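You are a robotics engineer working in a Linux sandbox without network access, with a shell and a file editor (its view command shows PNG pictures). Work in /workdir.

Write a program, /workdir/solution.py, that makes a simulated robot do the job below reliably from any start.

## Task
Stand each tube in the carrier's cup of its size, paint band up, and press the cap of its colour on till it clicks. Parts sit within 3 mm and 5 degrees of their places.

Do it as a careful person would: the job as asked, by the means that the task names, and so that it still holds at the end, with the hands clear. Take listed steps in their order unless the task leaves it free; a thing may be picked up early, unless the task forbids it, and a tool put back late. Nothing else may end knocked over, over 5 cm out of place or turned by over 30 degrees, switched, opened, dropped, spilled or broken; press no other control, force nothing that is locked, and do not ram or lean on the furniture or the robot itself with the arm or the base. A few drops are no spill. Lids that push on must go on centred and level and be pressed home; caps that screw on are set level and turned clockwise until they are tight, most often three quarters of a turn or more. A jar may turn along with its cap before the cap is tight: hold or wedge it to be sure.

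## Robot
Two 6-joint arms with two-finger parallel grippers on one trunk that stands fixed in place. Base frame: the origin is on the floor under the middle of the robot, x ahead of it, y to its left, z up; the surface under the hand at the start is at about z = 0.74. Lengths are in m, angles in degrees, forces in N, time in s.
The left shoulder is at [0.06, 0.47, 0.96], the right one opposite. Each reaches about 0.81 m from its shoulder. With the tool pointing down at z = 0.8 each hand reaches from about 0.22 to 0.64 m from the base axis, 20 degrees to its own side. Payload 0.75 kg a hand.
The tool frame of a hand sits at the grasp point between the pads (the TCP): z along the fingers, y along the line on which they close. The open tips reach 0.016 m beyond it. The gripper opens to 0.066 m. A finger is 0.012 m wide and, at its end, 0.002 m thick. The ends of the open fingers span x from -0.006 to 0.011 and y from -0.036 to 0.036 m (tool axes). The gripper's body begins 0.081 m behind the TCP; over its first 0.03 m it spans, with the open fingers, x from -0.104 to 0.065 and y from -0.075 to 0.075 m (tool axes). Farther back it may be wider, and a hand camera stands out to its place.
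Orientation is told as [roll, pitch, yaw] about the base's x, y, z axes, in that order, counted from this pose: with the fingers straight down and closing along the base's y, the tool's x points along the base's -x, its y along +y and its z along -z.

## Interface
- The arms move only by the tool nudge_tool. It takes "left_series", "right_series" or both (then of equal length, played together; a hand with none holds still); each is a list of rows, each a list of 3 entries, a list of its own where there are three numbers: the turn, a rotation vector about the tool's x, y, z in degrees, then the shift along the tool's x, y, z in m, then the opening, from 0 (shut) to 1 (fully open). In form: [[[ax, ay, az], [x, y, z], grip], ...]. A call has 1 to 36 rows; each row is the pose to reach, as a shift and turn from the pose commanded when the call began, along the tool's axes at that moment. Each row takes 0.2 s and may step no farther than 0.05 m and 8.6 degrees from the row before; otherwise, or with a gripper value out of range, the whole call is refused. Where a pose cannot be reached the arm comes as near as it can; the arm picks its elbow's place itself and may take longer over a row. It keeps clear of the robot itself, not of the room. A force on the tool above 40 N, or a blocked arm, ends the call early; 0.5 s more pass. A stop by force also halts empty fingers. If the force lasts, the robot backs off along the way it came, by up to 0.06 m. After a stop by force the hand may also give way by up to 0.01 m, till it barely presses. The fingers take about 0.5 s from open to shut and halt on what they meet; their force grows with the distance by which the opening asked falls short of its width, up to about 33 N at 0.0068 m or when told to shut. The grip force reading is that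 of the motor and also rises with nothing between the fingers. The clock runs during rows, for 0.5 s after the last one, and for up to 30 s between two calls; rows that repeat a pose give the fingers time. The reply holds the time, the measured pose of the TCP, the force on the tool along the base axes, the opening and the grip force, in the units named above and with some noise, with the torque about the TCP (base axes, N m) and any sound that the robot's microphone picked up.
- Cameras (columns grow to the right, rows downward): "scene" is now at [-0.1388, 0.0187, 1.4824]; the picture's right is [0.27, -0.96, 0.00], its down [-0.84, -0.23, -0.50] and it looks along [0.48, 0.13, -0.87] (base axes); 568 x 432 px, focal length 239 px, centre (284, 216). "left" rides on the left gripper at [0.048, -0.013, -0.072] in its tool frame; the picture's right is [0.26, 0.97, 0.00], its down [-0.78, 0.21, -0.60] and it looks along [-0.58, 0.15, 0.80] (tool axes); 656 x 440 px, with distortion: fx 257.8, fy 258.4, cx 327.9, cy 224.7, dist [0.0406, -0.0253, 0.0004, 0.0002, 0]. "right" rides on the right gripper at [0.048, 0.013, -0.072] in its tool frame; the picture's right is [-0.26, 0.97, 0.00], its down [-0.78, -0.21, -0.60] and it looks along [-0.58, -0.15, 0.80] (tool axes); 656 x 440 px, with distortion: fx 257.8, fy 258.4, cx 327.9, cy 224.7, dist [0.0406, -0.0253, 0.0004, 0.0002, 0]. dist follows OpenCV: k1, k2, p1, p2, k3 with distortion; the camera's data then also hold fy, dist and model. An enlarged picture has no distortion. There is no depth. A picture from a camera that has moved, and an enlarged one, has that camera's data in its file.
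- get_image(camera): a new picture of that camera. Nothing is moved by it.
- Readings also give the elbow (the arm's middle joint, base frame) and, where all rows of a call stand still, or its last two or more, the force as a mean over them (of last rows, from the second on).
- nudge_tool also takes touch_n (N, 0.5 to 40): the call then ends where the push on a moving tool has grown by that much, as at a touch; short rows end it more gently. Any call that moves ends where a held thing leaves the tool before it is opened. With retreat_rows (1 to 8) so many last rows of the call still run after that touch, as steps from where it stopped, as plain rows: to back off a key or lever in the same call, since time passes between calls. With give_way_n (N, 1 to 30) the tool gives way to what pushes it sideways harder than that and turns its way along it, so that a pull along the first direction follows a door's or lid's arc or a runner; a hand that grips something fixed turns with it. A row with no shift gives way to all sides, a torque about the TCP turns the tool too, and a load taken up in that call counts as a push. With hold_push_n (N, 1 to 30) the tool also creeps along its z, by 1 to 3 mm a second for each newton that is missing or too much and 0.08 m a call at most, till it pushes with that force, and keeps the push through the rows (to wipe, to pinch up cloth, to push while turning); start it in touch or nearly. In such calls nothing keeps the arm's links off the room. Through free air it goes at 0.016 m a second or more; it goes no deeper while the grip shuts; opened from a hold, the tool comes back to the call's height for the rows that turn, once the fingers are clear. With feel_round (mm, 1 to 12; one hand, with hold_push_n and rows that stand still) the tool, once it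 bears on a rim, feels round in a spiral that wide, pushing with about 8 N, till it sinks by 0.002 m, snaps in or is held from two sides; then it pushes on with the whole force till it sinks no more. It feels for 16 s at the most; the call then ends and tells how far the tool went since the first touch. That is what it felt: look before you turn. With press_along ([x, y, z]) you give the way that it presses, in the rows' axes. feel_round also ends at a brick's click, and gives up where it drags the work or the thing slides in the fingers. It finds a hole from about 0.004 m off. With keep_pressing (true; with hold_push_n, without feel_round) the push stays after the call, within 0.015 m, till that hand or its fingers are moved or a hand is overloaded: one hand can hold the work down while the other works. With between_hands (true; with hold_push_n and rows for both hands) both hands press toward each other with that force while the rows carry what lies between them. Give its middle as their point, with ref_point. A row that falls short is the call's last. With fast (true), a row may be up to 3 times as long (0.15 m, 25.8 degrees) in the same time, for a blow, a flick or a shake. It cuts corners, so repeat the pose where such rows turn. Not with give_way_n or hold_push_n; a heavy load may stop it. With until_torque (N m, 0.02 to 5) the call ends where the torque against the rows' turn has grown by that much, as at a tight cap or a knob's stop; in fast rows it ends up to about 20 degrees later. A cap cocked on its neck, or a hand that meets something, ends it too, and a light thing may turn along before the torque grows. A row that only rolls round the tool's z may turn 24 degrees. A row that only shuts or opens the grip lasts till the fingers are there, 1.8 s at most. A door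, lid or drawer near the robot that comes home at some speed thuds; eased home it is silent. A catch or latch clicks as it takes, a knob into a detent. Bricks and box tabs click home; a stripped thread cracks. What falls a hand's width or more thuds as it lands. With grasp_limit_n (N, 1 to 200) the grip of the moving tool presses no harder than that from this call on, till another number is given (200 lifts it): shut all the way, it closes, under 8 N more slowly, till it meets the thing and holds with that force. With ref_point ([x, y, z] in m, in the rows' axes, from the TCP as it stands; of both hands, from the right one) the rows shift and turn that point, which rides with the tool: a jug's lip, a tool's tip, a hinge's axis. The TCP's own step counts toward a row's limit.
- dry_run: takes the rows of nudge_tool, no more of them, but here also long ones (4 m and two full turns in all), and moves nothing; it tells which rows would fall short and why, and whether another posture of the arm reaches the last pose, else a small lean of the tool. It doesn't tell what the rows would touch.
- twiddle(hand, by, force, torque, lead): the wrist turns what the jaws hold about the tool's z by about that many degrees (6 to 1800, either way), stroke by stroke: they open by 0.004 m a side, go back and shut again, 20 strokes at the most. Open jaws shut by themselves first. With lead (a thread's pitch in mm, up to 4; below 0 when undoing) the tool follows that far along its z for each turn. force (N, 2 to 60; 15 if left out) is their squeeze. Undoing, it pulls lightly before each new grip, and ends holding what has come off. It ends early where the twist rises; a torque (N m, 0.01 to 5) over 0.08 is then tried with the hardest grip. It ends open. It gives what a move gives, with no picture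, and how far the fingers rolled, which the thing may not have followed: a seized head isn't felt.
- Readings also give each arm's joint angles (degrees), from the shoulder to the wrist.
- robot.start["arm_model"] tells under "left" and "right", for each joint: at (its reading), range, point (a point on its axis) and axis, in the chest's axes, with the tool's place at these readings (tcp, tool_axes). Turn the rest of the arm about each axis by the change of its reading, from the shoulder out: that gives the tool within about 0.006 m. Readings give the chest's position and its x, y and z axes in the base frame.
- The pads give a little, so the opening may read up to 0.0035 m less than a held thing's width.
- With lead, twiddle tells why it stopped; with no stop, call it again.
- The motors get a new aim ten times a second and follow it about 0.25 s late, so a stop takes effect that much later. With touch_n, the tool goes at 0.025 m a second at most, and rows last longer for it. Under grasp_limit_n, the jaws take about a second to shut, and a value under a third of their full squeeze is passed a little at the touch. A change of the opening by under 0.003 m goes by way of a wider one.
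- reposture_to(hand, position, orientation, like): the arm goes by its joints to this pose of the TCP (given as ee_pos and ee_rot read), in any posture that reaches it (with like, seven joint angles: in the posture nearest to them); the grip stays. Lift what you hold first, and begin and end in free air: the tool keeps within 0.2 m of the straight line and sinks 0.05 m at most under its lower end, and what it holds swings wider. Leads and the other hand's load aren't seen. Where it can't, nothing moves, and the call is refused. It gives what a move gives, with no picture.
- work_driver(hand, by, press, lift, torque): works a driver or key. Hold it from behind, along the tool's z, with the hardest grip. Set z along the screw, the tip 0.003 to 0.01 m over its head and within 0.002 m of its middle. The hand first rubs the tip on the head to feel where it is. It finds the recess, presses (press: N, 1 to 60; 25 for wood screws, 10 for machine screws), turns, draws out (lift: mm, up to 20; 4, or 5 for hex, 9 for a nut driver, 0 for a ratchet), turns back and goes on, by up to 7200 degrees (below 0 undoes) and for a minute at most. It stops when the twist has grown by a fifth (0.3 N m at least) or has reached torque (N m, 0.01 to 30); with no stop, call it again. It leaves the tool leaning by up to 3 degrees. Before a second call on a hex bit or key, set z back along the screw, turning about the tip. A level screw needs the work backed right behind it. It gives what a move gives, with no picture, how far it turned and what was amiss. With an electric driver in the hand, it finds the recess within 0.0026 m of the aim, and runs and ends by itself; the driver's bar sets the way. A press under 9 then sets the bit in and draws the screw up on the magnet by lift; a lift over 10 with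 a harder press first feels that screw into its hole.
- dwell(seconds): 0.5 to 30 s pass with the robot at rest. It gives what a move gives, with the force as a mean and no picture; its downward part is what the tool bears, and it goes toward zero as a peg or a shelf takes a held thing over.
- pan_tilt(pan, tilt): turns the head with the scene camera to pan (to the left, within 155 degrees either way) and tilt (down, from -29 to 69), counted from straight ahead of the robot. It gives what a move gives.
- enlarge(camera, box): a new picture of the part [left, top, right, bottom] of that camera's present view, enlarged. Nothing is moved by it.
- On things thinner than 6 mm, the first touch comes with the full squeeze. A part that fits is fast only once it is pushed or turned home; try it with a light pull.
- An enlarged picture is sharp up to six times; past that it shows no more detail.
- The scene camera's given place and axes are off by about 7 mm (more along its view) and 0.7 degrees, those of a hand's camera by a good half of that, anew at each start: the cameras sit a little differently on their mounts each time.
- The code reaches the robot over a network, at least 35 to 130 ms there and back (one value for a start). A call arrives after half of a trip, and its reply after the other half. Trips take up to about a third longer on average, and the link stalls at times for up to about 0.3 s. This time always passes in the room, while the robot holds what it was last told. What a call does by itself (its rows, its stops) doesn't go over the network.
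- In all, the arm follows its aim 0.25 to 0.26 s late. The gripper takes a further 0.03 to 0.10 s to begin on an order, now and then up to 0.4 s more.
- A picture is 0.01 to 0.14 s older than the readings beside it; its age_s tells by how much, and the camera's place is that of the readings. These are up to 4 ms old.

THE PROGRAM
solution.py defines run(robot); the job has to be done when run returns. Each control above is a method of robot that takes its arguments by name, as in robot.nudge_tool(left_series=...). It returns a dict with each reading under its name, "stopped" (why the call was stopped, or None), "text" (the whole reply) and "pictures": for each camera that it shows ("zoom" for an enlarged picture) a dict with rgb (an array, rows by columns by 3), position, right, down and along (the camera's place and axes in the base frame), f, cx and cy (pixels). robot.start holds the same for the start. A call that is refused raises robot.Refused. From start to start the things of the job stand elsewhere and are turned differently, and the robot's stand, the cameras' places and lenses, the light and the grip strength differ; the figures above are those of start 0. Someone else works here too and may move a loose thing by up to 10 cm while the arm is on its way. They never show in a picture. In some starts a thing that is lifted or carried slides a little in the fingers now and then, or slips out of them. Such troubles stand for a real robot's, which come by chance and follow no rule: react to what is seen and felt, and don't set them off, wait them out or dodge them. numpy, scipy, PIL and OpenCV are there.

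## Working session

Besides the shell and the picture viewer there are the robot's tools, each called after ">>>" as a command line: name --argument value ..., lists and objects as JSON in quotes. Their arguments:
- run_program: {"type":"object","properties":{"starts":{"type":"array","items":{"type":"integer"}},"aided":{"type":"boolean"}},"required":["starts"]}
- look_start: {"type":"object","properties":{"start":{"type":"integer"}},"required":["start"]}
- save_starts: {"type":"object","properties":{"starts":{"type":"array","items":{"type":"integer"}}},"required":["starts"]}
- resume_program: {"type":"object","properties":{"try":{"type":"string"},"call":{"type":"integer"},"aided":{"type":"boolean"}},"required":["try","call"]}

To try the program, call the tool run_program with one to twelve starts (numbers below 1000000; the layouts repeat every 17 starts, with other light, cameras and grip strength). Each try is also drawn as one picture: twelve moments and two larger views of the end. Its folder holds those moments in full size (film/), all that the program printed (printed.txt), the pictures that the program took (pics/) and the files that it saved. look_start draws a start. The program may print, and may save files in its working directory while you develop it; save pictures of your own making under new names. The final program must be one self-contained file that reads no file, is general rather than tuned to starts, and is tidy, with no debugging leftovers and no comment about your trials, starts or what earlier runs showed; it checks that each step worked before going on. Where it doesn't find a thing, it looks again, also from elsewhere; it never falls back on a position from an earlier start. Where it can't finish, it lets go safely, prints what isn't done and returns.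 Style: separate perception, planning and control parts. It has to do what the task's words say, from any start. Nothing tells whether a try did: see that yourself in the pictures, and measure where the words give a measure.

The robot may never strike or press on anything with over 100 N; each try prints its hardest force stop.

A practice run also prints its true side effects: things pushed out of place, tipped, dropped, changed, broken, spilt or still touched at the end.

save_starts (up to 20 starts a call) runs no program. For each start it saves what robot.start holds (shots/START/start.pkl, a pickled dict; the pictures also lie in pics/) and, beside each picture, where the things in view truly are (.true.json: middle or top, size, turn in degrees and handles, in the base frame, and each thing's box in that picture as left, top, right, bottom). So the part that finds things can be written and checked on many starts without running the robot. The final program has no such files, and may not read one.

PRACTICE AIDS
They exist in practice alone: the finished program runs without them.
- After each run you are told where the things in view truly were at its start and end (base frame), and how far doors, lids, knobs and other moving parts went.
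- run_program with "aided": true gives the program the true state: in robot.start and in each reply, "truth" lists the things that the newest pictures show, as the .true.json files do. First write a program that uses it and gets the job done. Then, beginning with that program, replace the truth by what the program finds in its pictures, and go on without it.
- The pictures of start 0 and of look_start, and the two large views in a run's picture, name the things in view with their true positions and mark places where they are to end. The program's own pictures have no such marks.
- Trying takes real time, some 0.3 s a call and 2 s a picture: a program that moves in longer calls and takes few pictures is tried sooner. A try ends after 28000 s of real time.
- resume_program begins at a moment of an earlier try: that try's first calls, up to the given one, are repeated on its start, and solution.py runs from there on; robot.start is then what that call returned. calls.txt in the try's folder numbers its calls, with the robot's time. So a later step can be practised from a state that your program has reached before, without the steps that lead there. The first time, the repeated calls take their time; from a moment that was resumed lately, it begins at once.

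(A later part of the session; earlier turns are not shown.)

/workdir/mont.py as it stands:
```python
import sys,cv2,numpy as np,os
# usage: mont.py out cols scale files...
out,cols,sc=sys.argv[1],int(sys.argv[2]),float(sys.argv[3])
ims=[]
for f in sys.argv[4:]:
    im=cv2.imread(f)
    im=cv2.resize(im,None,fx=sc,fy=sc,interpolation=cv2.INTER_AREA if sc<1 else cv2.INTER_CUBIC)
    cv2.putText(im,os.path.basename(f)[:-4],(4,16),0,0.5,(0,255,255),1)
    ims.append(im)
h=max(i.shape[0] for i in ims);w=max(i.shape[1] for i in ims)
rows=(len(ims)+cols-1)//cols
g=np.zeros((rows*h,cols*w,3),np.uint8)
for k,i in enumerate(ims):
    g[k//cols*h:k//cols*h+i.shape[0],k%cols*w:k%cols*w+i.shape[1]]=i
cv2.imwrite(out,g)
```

```bash
cd /workdir/dev; cat src/d_eyes.py
```

```text
# --------------------------------------------------------------------------
# Perception: looking at the parts and searching for them
# --------------------------------------------------------------------------

FOUND, MISSING, HIDDEN = "found", "missing", "hidden"
WORK_AREA = np.array([[0.15, -0.6], [0.82, 0.6]])
Guess = namedtuple("Guess", "parent pose covariance")


def box_around(centre, size):
    return centre + size * np.array(list(itertools.product((-1, 1), repeat=3)))


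def flanked(mask, axis, least=4):
    """Where a mask has so many entries set both before and after, along an axis."""
    before = np.cumsum(mask, axis=axis)
    return (before >= least) & (before.take([-1], axis=axis) - before >= least)


class Eyes:
    """Takes pictures and corrects the belief with what they show."""

    GOOD_SHARE, SURE_SHARE = 0.55, 0.7
    WELL_SEEN = 0.3
    MOST_SURPRISE = 4.5
    MOST_ZOOM = 6
    LEEWAY = {"carrier": spreads(10, 10, 0, 0, 0, 4), "held": spreads(8, 1, 8, 1, 10, 1),
              "seated": spreads(1.5, 1.5, 3, 2, 2, 0), "loose": spreads(10, 10, 4, 1, 1, 6)}

    def __init__(self, rig, belief):
        self.rig, self.belief = rig, belief
        self.missed, self.either_way = set(), set()
        self.whole = {name: self.admit(name, picture)
                      for name, picture in rig.robot.start["pictures"].items()}

    def admit(self, camera, picture):
        self.belief.take_mount(camera, picture_pose(picture))
        return View(camera, picture)

    def take(self, camera, focus=None):
        """A view of the camera, enlarged around the focus points if any."""
        self.rig.come_to_rest()
        if focus is None:
            return self.admit(camera, self.rig.picture(camera))
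        whole = self.whole[camera]
        pixels = whole.project(carry(inverse(self.belief.pose(whole.node)), focus))
        low, high = (np.clip(ends, 0, whole.size) for ends in (pixels.min(0), pixels.max(0)))
        size = whole.size * np.clip(np.max((high - low) / whole.size), 1 / self.MOST_ZOOM, 1)
        corner = np.clip((low + high - size) / 2, 0, whole.size - size)
        box = [int(round(value)) for value in np.r_[corner, corner + size]]
        return self.admit(camera, self.rig.picture(camera, box))

    def hider(self, view, part):
        """A test of which points of the part's outline can't be made out."""
        belief = self.belief
        camera = belief.pose(view.node)
        eye = camera[:3, 3]
        arms = {side: belief.arm_balls(side) for side in SIDES}
        for side, balls in arms.items():
            well_placed = belief.held_by(side) and view.node[1] != side
            balls[:, 3] += (0.002 if well_placed else 0.02) * length(balls[:, :3] - eye)
        balls = np.vstack(list(arms.values()))
        others = solids({other: pose for other, pose in belief.layout().items()
                         if other is not part}, [DECK])

        def hidden(pose, outline):
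            pose = camera @ pose
            points = carry(pose, outline[:, :3])
            itself = Cylinders(part.cylinders(pose))
            mask = (balls_hide(balls, eye, points) | others.hide(eye, points, 0.0004)
                    | itself.hide(eye, points, -0.0004))
            if isinstance(part, Carrier):
                black = np.all(outline[:, 9:] == TINTS["black"], axis=1)
                beside = carry(pose, outline[:, :3] + 0.002 * outline[:, 6:9])
                mask |= black & (itself.hide(eye, beside, 0, beyond=True)
                                 | balls_hide(balls, eye, beside, beyond=True))
            return mask

        return hidden

    def sight(self, view, part, leeway=None):
        pose, covariance = self.belief.expect(part, view.node)
        if leeway is not None:
            covariance = covariance + in_frame(leeway, self.belief.local[part][:3, :3])
        return OutlineFit(view, part, self.hider(view, part)).fit(pose, covariance)

    def convincing(self, sighting):
        """The farther a match lies from what was expected, the better it has to be."""
        return (sighting is not None and sighting.surprise < self.MOST_SURPRISE
                and sighting.share > self.GOOD_SHARE + 0.06 * sighting.surprise)

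    def leeway(self, part):
        parent = self.belief.parent[part]
        return self.LEEWAY["carrier" if isinstance(part, Carrier) else "loose" if parent is None
                           else "held" if parent in SIDES else "seated"]

    def find(self, view, part, least_seen=0):
        """Look for a part where it should be, then a little way around.

        Whether a held part has slid is left to the camera of the hand that holds it.
        """
        sighting = self.sight(view, part)
        if sighting is None or sighting.seen < least_seen:
            return HIDDEN
        if not self.convincing(sighting):
            holder = self.belief.parent[part]
            if sighting.seen < self.WELL_SEEN or holder in SIDES and view.node[1] != holder:
                return HIDDEN
            sighting = self.sight(view, part, self.leeway(part))
            if not (self.convincing(sighting) and sighting.share > self.SURE_SHARE
                    and sighting.seen > self.WELL_SEEN):
                return MISSING
            self.belief.doubt(part, self.leeway(part))
            if holder not in SIDES:
                self.belief.loosen()
        self.accept(view, part, sighting)
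        return FOUND

    def accept(self, view, part, sighting):
        self.belief.fuse(part, view.node, sighting)
        self.missed.discard(part)
        if part in self.either_way:
            self.tell_ends(view, part, sighting.pose)

    def tell_ends(self, view, cap, pose):
        """Settle which way round a cap is: its open end is a bright rim round a dark hollow."""
        facing_top, shades = unit(inverse(pose)[:3, 3])[2], []
        end = np.copysign(cap.half, facing_top)
        for inset in (0.0015, 0.005):
            ring = round_edge(end, cap.radius - inset, 0, np.pi, "black")
            points = carry(pose, ring[:, :3])
            clear = view.shows(points) & ~self.hider(view, cap)(pose, ring)
            if abs(facing_top) < 0.4 or clear.mean() < 0.6:
                return
            colours = view.sample(view.project(points[clear])[None])
            shades.append(np.median(log_colour(colours).mean(axis=-1)))
        hollowness = shades[0] - shades[1] - 0.35
        if abs(hollowness) > 0.1:
            self.either_way.discard(cap)
            if hollowness * facing_top > 0:
                self.belief.hang(cap, self.belief.parent[cap], overturned(self.belief.pose(cap)),
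                                 self.leeway(cap))

    def look(self, camera, parts, focus=None):
        view = self.take(camera, focus)
        return {part: self.find(view, part) for part in parts if self.belief.knows(part)}

    def study(self, camera):
        """Look at all the parts of which a good deal is in view."""
        view = self.take(camera)
        for part in filter(self.belief.knows, self.belief.parts):
            self.find(view, part, self.WELL_SEEN)

    def observe(self, camera, parts, helpers=(), focus=None):
        """Look with a camera and, enlarged, with helping ones; every part must show."""
        results = [self.look(camera, parts)] + [self.look(name, parts, focus) for name in helpers]
        for part in parts:
            if not any(result[part] == FOUND for result in results):
                self.miss(part)

    def keep_track(self, camera, part):
        """Look again at a part that was just seen; it may be hidden now, but not gone."""
        if self.look(camera, [part])[part] == MISSING:
            self.miss(part)

    def miss(self, part):
        self.missed.add(part)
        raise Setback("the %s isn't seen where it was" % part.name)


class Survey:
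    """Finds the parts anywhere on the table, with a camera that stands still."""

    HEADINGS = np.arange(0, 360, 30) * DEG

    def __init__(self, eyes, camera):
        self.eyes, self.belief, self.camera = eyes, eyes.belief, camera
        self.close_ups = []

    @property
    def viewpoint(self):
        return self.belief.pose(("camera", self.camera))

    def overviews(self):
        """A hand's whole picture, or the scene camera's of each half of the table."""
        if self.camera in SIDES:
            return [self.eyes.take(self.camera)]
        return [self.eyes.take(self.camera, np.array([(x, y, TABLE) for x in WORK_AREA[:, 0]
                                                      for y in (-edge / 30, edge)]))
                for edge in WORK_AREA[:, 1]]

    @staticmethod
    def grid(step):
        xs, ys = (np.arange(low, high, step) for low, high in WORK_AREA.T)
        return np.stack(np.meshgrid(xs, ys, indexing="ij"), axis=-1)

    def seen_from_above(self, step, height):
        """A map of how the log colour at a height differs from the table's, and the table's.

        What doesn't lie between bare parts of the table is left blank.
        """
        places = self.grid(step)
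        points = np.concatenate([places, np.full(places.shape[:-1] + (1,), height)], axis=-1)
        points = carry(inverse(self.viewpoint), points)
        colours = np.full(points.shape, np.nan)
        for view in self.overviews:
            shown = view.shows(points)
            colours[shown] = log_colour(view.sample(view.project(points)))[shown]
        shades = colours.mean(axis=-1)
        table = np.median(colours[shades > np.nanpercentile(shades, 75) - 0.4], axis=0)
        change = colours - table
        bare = (np.ptp(change, axis=-1) < 0.15) & (np.abs(shades - table.mean()) < 0.5)
        on_table = flanked(bare, axis=0) | flanked(bare, axis=1)
        return np.nan_to_num(change) * on_table[..., None], table

    def close_up(self, centre, size):
        for view in self.close_ups:
            if view.shows(carry(inverse(self.viewpoint), box_around(centre, size))).all():
                return view
        view = self.eyes.take(self.camera, box_around(centre, size + (0.01, 0.05, 0)))
        self.close_ups.append(view)
        return view

    def view_of(self, part, pose):
        if self.camera in SIDES:
            return self.overviews[0]
        if isinstance(part, Carrier):
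            return self.close_up(pose[:3, 3], np.abs(pose[:3, 0]) * 0.12 + (0.06, 0.06, 0.04))
        return self.close_up(pose[:3, 3], np.abs(pose[:3, 2]) * part.half + (0.04, 0.04, 0.02))

    def patches(self, part, height, step=0.002):
        """The middles of small patches of a part's colour that no other part accounts for.

        The colour has to stand out from the table's and from plain grey.
        """
        change, table = self.seen_from_above(step, height)
        rises = np.stack([change @ TINTS[name] for name in TUBE_RADII])
        own = change @ TINTS[part.colour]
        least = max(0.45, 0.2 - table @ TINTS[part.colour])
        mask = (own > least) & (own >= rises.max(axis=0) - 1e-6)
        _, _, stats, middles = cv2.connectedComponentsWithStats(mask.astype(np.uint8))
        sizes = stats[:, 2:4].max(axis=1) * step
        areas = stats[:, 4] * step ** 2
        spots = [np.r_[WORK_AREA[0] + middles[i, ::-1] * step, height]
                 for i in np.argsort(-areas) if areas[i] > 4e-5 and sizes[i] < 0.085]
        others = solids({other: pose for other, pose in self.belief.layout().items()
                         if getattr(other, "colour", None) == part.colour})
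        eye = self.viewpoint[:3, 3]
        return [spot for spot in spots[:5] if not others.hide(eye, spot[None], 0.002, True)[0]]

    def carrier_guesses(self, carrier, step=0.004):
        """Poses, either way round, at which four black spots in a row stand on a light plate."""
        grid = self.grid(step)
        dark, _ = self.seen_from_above(step, TABLE + 0.027)
        dark = cv2.blur(np.clip(dark @ TINTS["black"] / 0.9, 0, 1), (5, 5))
        light, _ = self.seen_from_above(step, TABLE + carrier.floor)
        light = (light @ TINTS["grey"] > 0.2) & (light @ TINTS["black"] < 0.3)
        light = cv2.blur(light.astype(float), (3, 3))
        cups = np.array([(x, 0) for x in carrier.cups.values()])
        plate = np.array([(x, y) for x in np.linspace(-0.135, 0.135, 7) for y in (-0.038, 0.029)])

        def mean_at(image, middles, points):
            index = np.rint((middles[:, None] + points - WORK_AREA[0]) / step).astype(int)
            index = np.clip(index, 0, np.array(image.shape) - 1)
            return image[index[..., 0], index[..., 1]].mean(axis=1)

        spots = grid[(dark > 0.6) & (cv2.blur(light, (21, 21)) > 0.1)]
        guesses = []
        for heading in np.arange(0, 360, 4) * DEG if len(spots) else ():
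            axes = rotation(0, 0, heading)
            turn = axes[:2, :2].T
            middles = spots - cups[2] @ turn
            scores = 2 * mean_at(dark, middles, cups @ turn) + mean_at(light, middles, plate @ turn)
            guesses.append((scores.max(), np.r_[middles[scores.argmax()], TABLE], axes))
        guesses.sort(key=lambda guess: -guess[0])
        yield [Guess(None, spun(pose_of(middle, axes), turn), spreads(6, 6, 0.3, 0.1, 0.1, 3))
               for _, middle, axes in guesses[:7] for turn in (0, np.pi)]

    def seated_guesses(self, part):
        if not self.belief.knows(part.mate) or lean_of(self.belief.pose(part.mate)) > 10 * DEG:
            return []
        return [Guess(part.mate, part.home(self.belief.layout()), Eyes.LEEWAY["seated"])]

    def cap_guesses(self, cap):
        """On its tube or on the table; failing that, on its side, on something low or askew."""
        seats = self.seated_guesses(cap)
        yield seats + [
            Guess(None, pose_of(spot), spreads(6, 6, 0.3, 0.3, 0.3, 0))
            for spot in self.patches(cap, TABLE + cap.half)]
        yield [Guess(None, lying(spot, heading), spreads(6, 6, 2, 1, 1, 10))
               for spot in self.patches(cap, TABLE + cap.radius) for heading in self.HEADINGS[:6]
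               ] + [Guess(None, pose_of(spot), spreads(6, 6, 5, 8, 8, 0))
                    for spot in self.patches(cap, TABLE + cap.half + Carrier.floor)]
        tilts = [pose_of(axes=tool_axes(heading, 0.3) @ FINGERS_DOWN)
                 for heading in self.HEADINGS[::2]]
        yield [Guess(None, shifted(seat.pose, 0.013 * UP) @ tilt, spreads(4, 4, 4, 10, 10, 0))
               for seat in seats for tilt in tilts]

    def tube_guesses(self, tube):
        """In its cup, in the rack or on the table; failing that, leaning or on end."""
        band = pose_of(-np.mean(tube.band) * UP)
        rails = Cylinders(self.belief.fixtures)
        spots = [spot for spot in self.patches(tube, TABLE + tube.height_in_rack)
                 if not self.belief.fixtures or rails.gap(np.r_[spot, 0][None]) < 0.02]
        spots = spots or self.patches(tube, TABLE + tube.radius)
        yield self.seated_guesses(tube) + [
            Guess(None, lying(spot, heading) @ band, spreads(9, 9, 4, 0.7, 0.7, 10))
            for spot in spots for heading in self.HEADINGS]
        yield [Guess(None, lying(spot, heading) @ band, spreads(10, 10, 10, 8, 8, 10))
               for spot in self.patches(tube, TABLE + tube.radius + 0.015)
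               for heading in self.HEADINGS
               ] + [Guess(None, pose_of(spot) @ band, spreads(8, 8, 4, 4, 4, 0))
                    for spot in self.patches(tube, TABLE + 0.097)]

    def confirm(self, part):
        """Whether a part is seen about where it was, or is merely hidden there."""
        if not self.belief.knows(part):
            return False
        result = self.eyes.find(self.view_of(part, self.belief.pose(part)), part)
        return result != MISSING and part not in self.eyes.missed

    def try_guess(self, part, guess):
        view = self.view_of(part, guess.pose)
        self.belief.hang(part, *guess)
        sighting = self.eyes.sight(view, part)
        self.belief.forget(part)
        well_seen = sighting is not None and sighting.seen > Eyes.WELL_SEEN
        return sighting.share if well_seen else 0, guess, view, sighting

    def adopt(self, part, guesses):
        """Keep the best of some guesses for a part, if it fits well."""
        share, guess, view, sighting = max((self.try_guess(part, guess) for guess in guesses),
                                           key=lambda result: result[0])
        if share <= Eyes.SURE_SHARE:
            return False
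        self.belief.hang(part, *guess)
        self.eyes.either_way.discard(part)
        if isinstance(part, Cap) and guess.parent is None:
            self.eyes.either_way.add(part)
        self.eyes.accept(view, part, sighting)
        return True

    def search(self, part):
        """Look for a part anywhere, in the likely poses first."""
        self.belief.forget(part)
        rounds = {Carrier: self.carrier_guesses, Cap: self.cap_guesses, Tube: self.tube_guesses}
        return any(self.adopt(part, guesses) for guesses in rounds[type(part)](part) if guesses)

    def search_hand(self, part):
        """Look for a held part that has swung about the line between the pads."""
        pose, leeway = self.belief.pose(part), Eyes.LEEWAY["held"]
        pads = self.belief.pose(self.camera) @ pose_of((PAD_X, 0, 0.005))
        swings = [pads @ pose_of(axes=rotation(0, angle, 0)) @ inverse(pads)
                  for angle in np.arange(-84, 85, 12) * DEG]
        if not self.adopt(part, [Guess(self.camera, swing @ pose, leeway) for swing in swings]):
            self.belief.hang(part, self.camera, pose, leeway)
```

```bash
cd /workdir/dev; grep -n -E "^ *(4[6-9][0-9]|5[0-9][0-9]|6[0-3][0-9]) |##|Setback" ../runs/041_start127/out.txt | cut -c1-190 | sed -n 1,230p
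```

```text
210:   ## heard 288 snap
333:   ## heard 439 snap
341:     460 left blue tube found n 205 share 0.97 sur 1.2 innov [-0.45 -0.83 -0.44] err [-2.45  2.96  0.58] tilt 90/89.7
343:     463 left blue tube found n 188 share 0.96 sur 1.4 innov [-0.23 -0.37 -0.33] err [-2.39  2.88  0.52] tilt 90/89.7
345:     466 left blue tube found n 178 share 0.83 sur 1.3 innov [ 0.03 -0.34  0.04] err [-2.26  2.75  0.46] tilt 90/89.7
347:     472 left blue tube found n 110 share 0.90 sur 0.3 innov [-0.08  0.09  0.13] err [-2.01  2.48  1.11] tilt 90/90.2
348:472 [567s cpu 42] advance blue tube
349:472 [567s cpu 42] deliver left blue tube
350:472 [567s cpu 42] stand blue tube 
351:472 [567s cpu 42] mate blue tube 
352:472 [567s cpu 42] take_places blue tube 
353:   ## STOP 477 reposture_to stopped (left hand): the held thing left the tool; the commanded pose is now the measured one
354:   ## heard 477 thud
355:477 [576s cpu 42] note blue tube the left arm was stopped: stopped (left hand): the held thing left the tool; the commanded pose is now the measured one
356:477 [576s cpu 42] take_stock
357:477 [576s cpu 42] back_off left
358:480 [579s cpu 42] back_off right
359:480 [579s cpu 42] survey
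360:     489 scene carrier found n 425 share 0.83 sur 0.8 innov [-0.71  0.14  0.94] err [-3.03  0.5   0.58] tilt 0/0.2
361:     490 scene yellow tube found n 75 share 0.87 sur 0.8 innov [-0.54 -0.22  0.54] err [-3.53  0.46  0.2 ] tilt 0/0.2
362:     491 scene red tube found n 102 share 0.94 sur 1.0 innov [ 0.12 -0.11 -0.5 ] err [-3.2   0.54  0.01] tilt 0/0.1
364:     494 scene blue tube found n 260 share 0.92 sur 0.7 innov [ 3.49  0.94 -3.18] err [-4.32  0.63  2.36] tilt 0/0.3
365:     495 scene green tube found n 284 share 0.88 sur 0.5 innov [ 0.06  0.1  -0.26] err [-2.85  2.27 -0.11] tilt 90/89.9
366:     490 scene yellow cap found n 58 share 0.93 sur 0.7 innov [-0.07 -0.08 -0.05] err [-3.27  0.33  0.11] tilt 0/0.2
367:     490 scene red cap found n 66 share 0.80 sur 0.4 innov [ 0.   -0.05 -0.12] err [-3.21  0.65 -0.09] tilt 0/0.1
368:     496 scene blue cap found n 73 share 0.97 sur 0.7 innov [-0.    0.11 -0.18] err [-4.7   1.37  0.06] tilt 0/0.1
369:     497 scene green cap found n 82 share 0.91 sur 0.3 innov [-0.02 -0.03  0.01] err [-3.71  1.99 -0.02] tilt 0/0.0
370:497 [603s cpu 49] advance blue tube
371:497 [603s cpu 49] fetch blue tube
372:497 [604s cpu 49] pick blue tube 
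373:497 [604s cpu 49] grasp blue tube  
374:     506 left blue tube found n 93 share 0.92 sur 0.9 innov [ 0.82 -0.17 -2.71] err [-2.95  0.97  1.1 ] tilt 0/0.2
376:     509 left blue tube found n 133 share 0.75 sur 0.9 innov [ 0.07 -0.07  0.05] err [-3.03  0.95  1.17] tilt 0/0.1
378:     512 left blue tube found n 157 share 0.88 sur 1.2 innov [-0.23 -0.25 -0.02] err [-2.96  0.95  1.07] tilt 0/0.1
382:     518 left blue tube missing WIDE n 111 share 0.47 sur 0.1 innov [-0.81  0.13 -0.16] err [-1.9   1.16 36.77] tilt 1/0.8
383:518 [630s cpu 50] note blue tube the blue tube isn't seen where it was
384:518 [630s cpu 50] take_stock
385:518 [630s cpu 50] back_off left
386:521 [636s cpu 52] back_off right
387:521 [636s cpu 52] survey
388:     530 scene carrier found n 425 share 0.82 sur 0.6 innov [-0.49  0.18  0.57] err [-3.08  0.48  0.58] tilt 0/0.2
389:     531 scene yellow tube found n 73 share 0.88 sur 0.6 innov [ 0.03 -0.11 -0.2 ] err [-3.49  0.45  0.25] tilt 0/0.3
390:     532 scene red tube found n 102 share 0.93 sur 0.6 innov [ 0.12 -0.05 -0.28] err [-3.24  0.51  0.02] tilt 0/0.1
391:     533 scene green tube found n 284 share 0.88 sur 0.4 innov [ 0.33  0.16 -0.41] err [-2.84  2.27 -0.13] tilt 90/89.8
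392:     531 scene yellow cap found n 58 share 0.95 sur 0.4 innov [-0.04 -0.02 -0.01] err [-3.21  0.33  0.07] tilt 0/0.2
393:     531 scene red cap found n 66 share 0.88 sur 0.2 innov [-0.01 -0.02 -0.03] err [-3.18  0.65 -0.11] tilt 0/0.1
394:     534 scene blue cap found n 73 share 0.97 sur 0.4 innov [ 0.02  0.08 -0.13] err [-4.71  1.39  0.06] tilt 0/0.1
395:     535 scene green cap found n 82 share 0.93 sur 0.2 innov [-0.01 -0.02  0.  ] err [-3.71  1.99 -0.02] tilt 0/0.0
396:535 [655s cpu 55] advance blue tube
397:535 [655s cpu 55] deliver left blue tube
398:535 [655s cpu 55] stand blue tube 
399:535 [655s cpu 55] mate blue tube 
400:535 [655s cpu 55] take_places blue tube 
403:     546 left blue tube missing WIDE n 125 share 0.46 sur 2.0 innov [-0.43 -0.32  0.09] err [-5.57 20.94 32.73] tilt 34/0.4
404:     547 right carrier found n 443 share 0.88 sur 0.3 innov [-0.5   0.12 -0.49] err [-3.08  0.48  0.58] tilt 0/0.2
406:     547 right blue tube hidden n 25 share 0.08 sur 0.9 innov [0.54 0.66 6.27] err [-5.57 20.94 32.73] tilt 34/0.4
407:     548 scene carrier found n 352 share 0.84 sur 1.0 innov [0.04 0.04 0.06] err [-3.08  0.49  0.59] tilt 0/0.2
409:     548 scene blue tube hidden n 73 share 0.49 sur 5.1 innov [ -3.3  -26.95 -26.93] err [-5.57 20.94 32.72] tilt 34/0.4
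410:548 [673s cpu 56] note blue tube the blue tube isn't seen where it was
411:548 [673s cpu 56] take_stock
412:548 [673s cpu 56] back_off left
413:553 [682s cpu 58] back_off right
414:553 [682s cpu 58] survey
415:     566 scene carrier found n 425 share 0.81 sur 0.5 innov [-0.46  0.09  0.47] err [-3.08  0.5   0.59] tilt 0/0.2
416:     567 scene yellow tube found n 73 share 0.89 sur 0.6 innov [ 0.03 -0.1  -0.18] err [-3.51  0.45  0.25] tilt 0/0.4
417:     568 scene red tube found n 102 share 0.93 sur 0.4 innov [ 0.07 -0.02 -0.17] err [-3.28  0.52  0.01] tilt 0/0.1
418:     569 scene green tube found n 284 share 0.88 sur 0.4 innov [ 0.41  0.15 -0.49] err [-2.83  2.26 -0.12] tilt 90/89.8
419:     567 scene yellow cap found n 58 share 0.93 sur 0.3 innov [-0.03 -0.    0.01] err [-3.19  0.32  0.05] tilt 0/0.3
420:     567 scene red cap found n 66 share 0.85 sur 0.1 innov [-0.01 -0.01 -0.01] err [-3.17  0.64 -0.13] tilt 0/0.1
421:     570 scene blue cap found n 73 share 0.99 sur 0.4 innov [ 0.03  0.07 -0.11] err [-4.71  1.42  0.05] tilt 0/0.1
422:     571 scene green cap found n 82 share 0.93 sur 0.2 innov [-0.   -0.02  0.01] err [-3.71  2.   -0.02] tilt 0/0.0
423:571 [706s cpu 61] advance blue tube
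424:571 [706s cpu 61] deliver left blue tube
425:571 [706s cpu 61] stand blue tube 
426:571 [706s cpu 61] mate blue tube 
427:571 [706s cpu 61] take_places blue tube 
430:     581 left blue tube missing WIDE n 126 share 0.52 sur 2.0 innov [-0.5   2.25  4.87] err [-4.36 21.36 33.17] tilt 34/0.3
431:     582 right carrier found n 273 share 0.92 sur 0.5 innov [0.1  1.19 0.78] err [-3.08  0.5   0.59] tilt 0/0.2
432:     583 scene carrier found n 371 share 0.83 sur 1.0 innov [0.02 0.04 0.07] err [-3.07  0.51  0.6 ] tilt 0/0.2
434:     583 scene blue tube hidden n 72 share 0.18 sur 0.1 innov [-0.41  0.93 -0.24] err [-4.35 21.37 33.16] tilt 34/0.3
435:583 [724s cpu 62] note blue tube the blue tube isn't seen where it was
436:583 [724s cpu 62] take_stock
437:583 [724s cpu 62] back_off left
438:586 [731s cpu 64] back_off right
439:586 [731s cpu 64] survey
440:     598 scene carrier found n 425 share 0.82 sur 0.5 innov [-0.54  0.08  0.55] err [-3.07  0.52  0.6 ] tilt 0/0.2
441:     599 scene yellow tube found n 73 share 0.89 sur 0.5 innov [ 0.04 -0.08 -0.17] err [-3.53  0.47  0.24] tilt 0/0.4
442:     600 scene red tube found n 102 share 0.95 sur 0.3 innov [ 0.06 -0.01 -0.13] err [-3.3   0.53  0.  ] tilt 0/0.2
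443:     601 scene green tube found n 284 share 0.88 sur 0.4 innov [ 0.49  0.16 -0.54] err [-2.82  2.27 -0.12] tilt 90/89.8
444:     599 scene yellow cap found n 58 share 0.95 sur 0.3 innov [-0.03 -0.    0.02] err [-3.17  0.33  0.02] tilt 0/0.3
445:     599 scene red cap found n 66 share 0.85 sur 0.1 innov [-0.01 -0.01 -0.01] err [-3.16  0.66 -0.15] tilt 0/0.1
446:     602 scene blue cap found n 73 share 0.97 sur 0.3 innov [ 0.03  0.07 -0.1 ] err [-4.71  1.46  0.04] tilt 0/0.1
447:     603 scene green cap found n 82 share 0.90 sur 0.2 innov [-0.01 -0.01  0.01] err [-3.7   2.03 -0.02] tilt 0/0.0
448:603 [753s cpu 67] advance blue tube
449:603 [753s cpu 67] deliver left blue tube
450:603 [753s cpu 67] stand blue tube 
451:603 [753s cpu 67] mate blue tube 
452:603 [753s cpu 67] take_places blue tube 
453:   ## MOVED 608 yellow tube [0.66, -0.043, 0.813] -> [0.655, -0.055, 0.818] -45.0 11
454:   ## MOVED 608 red tube [0.6, -0.017, 0.813] -> [0.595, -0.03, 0.818] -158.0 12
455:   ## MOVED 608 yellow cap [0.66, -0.043, 0.871] -> [0.651, -0.065, 0.874] 136.0 11
456:   ## MOVED 608 red cap [0.6, -0.017, 0.871] -> [0.59, -0.041, 0.874] 114.0 12
459:     613 left blue tube missing WIDE n 124 share 0.48 sur 3.3 innov [-0.09  0.63 -1.47] err [-15.69  17.57  34.3 ] tilt 39/0.6
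462:     614 right carrier missing WIDE n 404 share 0.48 sur 1.6 innov [-0.9  -4.12  5.44] err [-2.07  4.52  0.6 ] tilt 10/0.2
465:     615 scene carrier missing WIDE n 408 share 0.40 sur 0.4 innov [ 3.1  -2.71  0.05] err [-2.07  4.52  0.6 ] tilt 10/0.2
467:     615 scene blue tube hidden n 59 share 0.22 sur 4.8 innov [  1.7  -15.1  -18.63] err [-15.69  17.57  34.3 ] tilt 39/0.6
468:615 [780s cpu 68] note blue tube the carrier isn't seen where it was
469:615 [780s cpu 68] take_stock
470:615 [780s cpu 68] back_off left
471:618 [788s cpu 70] back_off right
472:618 [788s cpu 70] survey
473:   ## MOVED 619 yellow tube [0.655, -0.055, 0.818] -> [0.66, -0.043, 0.813] -46.0 0
474:   ## MOVED 619 red tube [0.595, -0.03, 0.818] -> [0.6, -0.017, 0.813] -159.0 0
475:   ## MOVED 619 yellow cap [0.651, -0.065, 0.874] -> [0.66, -0.043, 0.871] 135.0 0
476:   ## MOVED 619 red cap [0.591, -0.042, 0.874] -> [0.6, -0.017, 0.871] 113.0 0
477:     630 scene carrier found n 425 share 0.82 sur 0.6 innov [-0.61 -0.24  0.62] err [-3.07  0.52  0.6 ] tilt 0/0.2
478:     631 scene yellow tube found n 73 share 0.91 sur 0.6 innov [ 0.58 -0.11 -0.8 ] err [-3.55  0.47  0.24] tilt 0/0.5
479:     632 scene red tube found n 102 share 0.90 sur 0.9 innov [ 0.13  0.1  -0.23] err [-3.32  0.56 -0.  ] tilt 0/0.2
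480:     633 scene green tube found n 284 share 0.86 sur 1.0 innov [-0.38  0.24  0.51] err [-2.81  2.27 -0.12] tilt 90/89.8
481:     631 scene yellow cap found n 58 share 0.90 sur 0.6 innov [-0.01 -0.03 -0.08] err [-3.18  0.33 -0.01] tilt 0/0.3
482:     631 scene red cap found n 66 share 0.82 sur 0.3 innov [ 0.02  0.02 -0.07] err [-3.17  0.66 -0.16] tilt 0/0.1
483:     634 scene blue cap found n 73 share 0.97 sur 1.1 innov [ 0.22  0.11 -0.15] err [-4.7   1.47  0.04] tilt 0/0.1
484:     635 scene green cap found n 82 share 0.91 sur 0.4 innov [ 0.06  0.02 -0.  ] err [-3.7   2.02 -0.02] tilt 0/0.0
485:635 [816s cpu 73] advance blue tube
486:635 [816s cpu 73] deliver left blue tube
487:635 [816s cpu 73] stand blue tube 
488:635 [816s cpu 73] mate blue tube 
489:635 [816s cpu 73] take_places blue tube 
490:   ## heard 637 thud
491:   ## STOP 638 reposture_to stopped (left hand): the held thing left the tool; the commanded pose is now the measured one
492:638 [823s cpu 74] note blue tube the left arm was stopped: stopped (left hand): the held thing left the tool; the commanded pose is now the measured one
493:638 [823s cpu 74] take_stock
494:638 [823s cpu 74] back_off left
618:   ## heard 786 snap
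746:   ## heard 961 snap
```

```bash
cd /workdir/dev; export OMP_NUM_THREADS=1; cat mont.py; ls ../runs/041_start127/ov | tr '\n' ' ' | cut -c1-3000; cat ../runs/041_start127/calls.txt | sed -n 503,522p | cut -c1-200
```

```text
import sys,glob
from PIL import Image,ImageDraw
run=sys.argv[1]; ns=sys.argv[2:]
M=Image.new('RGB',(3*560,((len(ns)+2)//3)*390))
for i,n in enumerate(ns):
    f=glob.glob('/workdir/runs/%s/%s'%(run,'pics/%03d_*.png'%int(n) if n[0]!='o' else 'ov/%03d_*.jpg'%int(n[1:])))[0]
    im=Image.open(f).convert('RGB'); im=im.resize((560,int(560*im.height/im.width)),Image.LANCZOS); ImageDraw.Draw(im).text((4,4),f.split('/')[-1],fill=(255,255,0)); M.paste(im,(i%3*560,i//3*390))
M.save('/workdir/dev/m.png')
013_scene.jpg 015_scene.jpg 020_scene.jpg 022_scene.jpg 023_scene.jpg 024_scene.jpg 030_scene.jpg 040_left.jpg 044_left.jpg 053_left.jpg 065_left.jpg 073_left.jpg 080_right.jpg 084_right.jpg 092_right.jpg 102_right.jpg 110_right.jpg 124_left.jpg 127_left.jpg 130_left.jpg 136_left.jpg 146_left.jpg 156_right.jpg 159_right.jpg 162_right.jpg 169_right.jpg 183_right.jpg 184_left.jpg 185_scene.jpg 189_right.jpg 190_left.jpg 191_scene.jpg 198_right.jpg 199_left.jpg 200_scene.jpg 203_right.jpg 204_left.jpg 205_scene.jpg 210_right.jpg 211_left.jpg 212_scene.jpg 217_right.jpg 231_right.jpg 234_right.jpg 237_right.jpg 243_right.jpg 257_right.jpg 258_left.jpg 259_scene.jpg 263_right.jpg 264_left.jpg 265_scene.jpg 269_right.jpg 270_left.jpg 271_scene.jpg 275_right.jpg 276_left.jpg 277_scene.jpg 280_right.jpg 281_left.jpg 282_scene.jpg 285_right.jpg 286_left.jpg 287_scene.jpg 294_right.jpg 295_scene.jpg 309_left.jpg 312_left.jpg 315_left.jpg 321_left.jpg 332_left.jpg 333_right.jpg 334_scene.jpg 340_left.jpg 341_right.jpg 342_scene.jpg 349_left.jpg 350_right.jpg 351_scene.jpg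 354_left.jpg 355_right.jpg 356_scene.jpg 361_left.jpg 362_right.jpg 363_scene.jpg 368_left.jpg 369_scene.jpg 381_right.jpg 384_right.jpg 387_right.jpg 393_right.jpg 408_right.jpg 409_left.jpg 410_scene.jpg 414_right.jpg 415_left.jpg 416_scene.jpg 420_right.jpg 421_left.jpg 422_scene.jpg 426_right.jpg 427_left.jpg 428_scene.jpg 431_right.jpg 432_left.jpg 433_scene.jpg 436_right.jpg 437_left.jpg 438_scene.jpg 445_right.jpg 446_scene.jpg 460_left.jpg 463_left.jpg 466_left.jpg 472_left.jpg 489_scene.jpg 490_scene.jpg 491_scene.jpg 494_scene.jpg 495_scene.jpg 496_scene.jpg 497_scene.jpg 506_left.jpg 509_left.jpg 512_left.jpg 518_left.jpg 530_scene.jpg 531_scene.jpg 532_scene.jpg 533_scene.jpg 534_scene.jpg 535_scene.jpg 546_left.jpg 547_right.jpg 548_scene.jpg 566_scene.jpg 567_scene.jpg 568_scene.jpg 569_scene.jpg 570_scene.jpg 571_scene.jpg 581_left.jpg 582_right.jpg 583_scene.jpg 598_scene.jpg 599_scene.jpg 600_scene.jpg 601_scene.jpg 602_scene.jpg 603_scene.jpg 613_left.jpg 614_right.jpg 615_scene.jpg 630_scene.jpg 631_scene.jpg 632_scene.jpg 633_scene.jpg 634_scene.jpg 635_scene.jpg 648_scene.jpg 649_scene.jpg 650_scene.jpg 653_scene.jpg 654_scene.jpg 655_scene.jpg 656_scene.jpg 661_left.jpg 664_left.jpg 667_left.jpg 673_left.jpg 683_left.jpg 684_right.jpg 685_scene.jpg 691_left.jpg 692_right.jpg 693_scene.jpg 697_left.jpg 698_right.jpg 699_scene.jpg 702_left.jpg 703_right.jpg 704_scene.jpg 709_left.jpg 710_right.jpg 711_scene.jpg 716_left.jpg 730_left.jpg 733_left.jpg 736_left.jpg 742_left.jpg 757_left.jpg 758_right.jpg 759_scene.jpg 763_left.jpg 764_right.jpg 765_scene.jpg 772_left.jpg 773_right.jpg 774_scene.jpg 777_left.jpg 778_right.jpg 779_scene.jpg 782_left.jpg 783_right.jpg 784_scene.jpg 792_left.jpg 793_scene.jpg 806_left.jpg 809_left.jpg 812_left.jpg 818_left.jpg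 826_left.jpg 834_right.jpg 837_right.jpg 840_right.jpg 847_right.jpg 868_right.jpg 869_left.jpg 870_scene.jpg 876_righ
503 465.8 s reposture_to
504 466.8 s reposture_to
505 468.1 s dwell
506 468.2 s get_image
507 469.3 s reposture_to
508 470.6 s dwell
509 470.7 s get_image
510 471.7 s reposture_to
511 473.1 s dwell
512 473.1 s get_image
513 474.1 s reposture_to
514 475.4 s nudge_tool
515 476.4 s reposture_to
516 477.7 s reposture_to
517 479.1 s dwell
518 479.2 s get_image
519 480.6 s nudge_tool
520 482.0 s dwell
521 482.1 s get_image
522 485.3 s reposture_to
```

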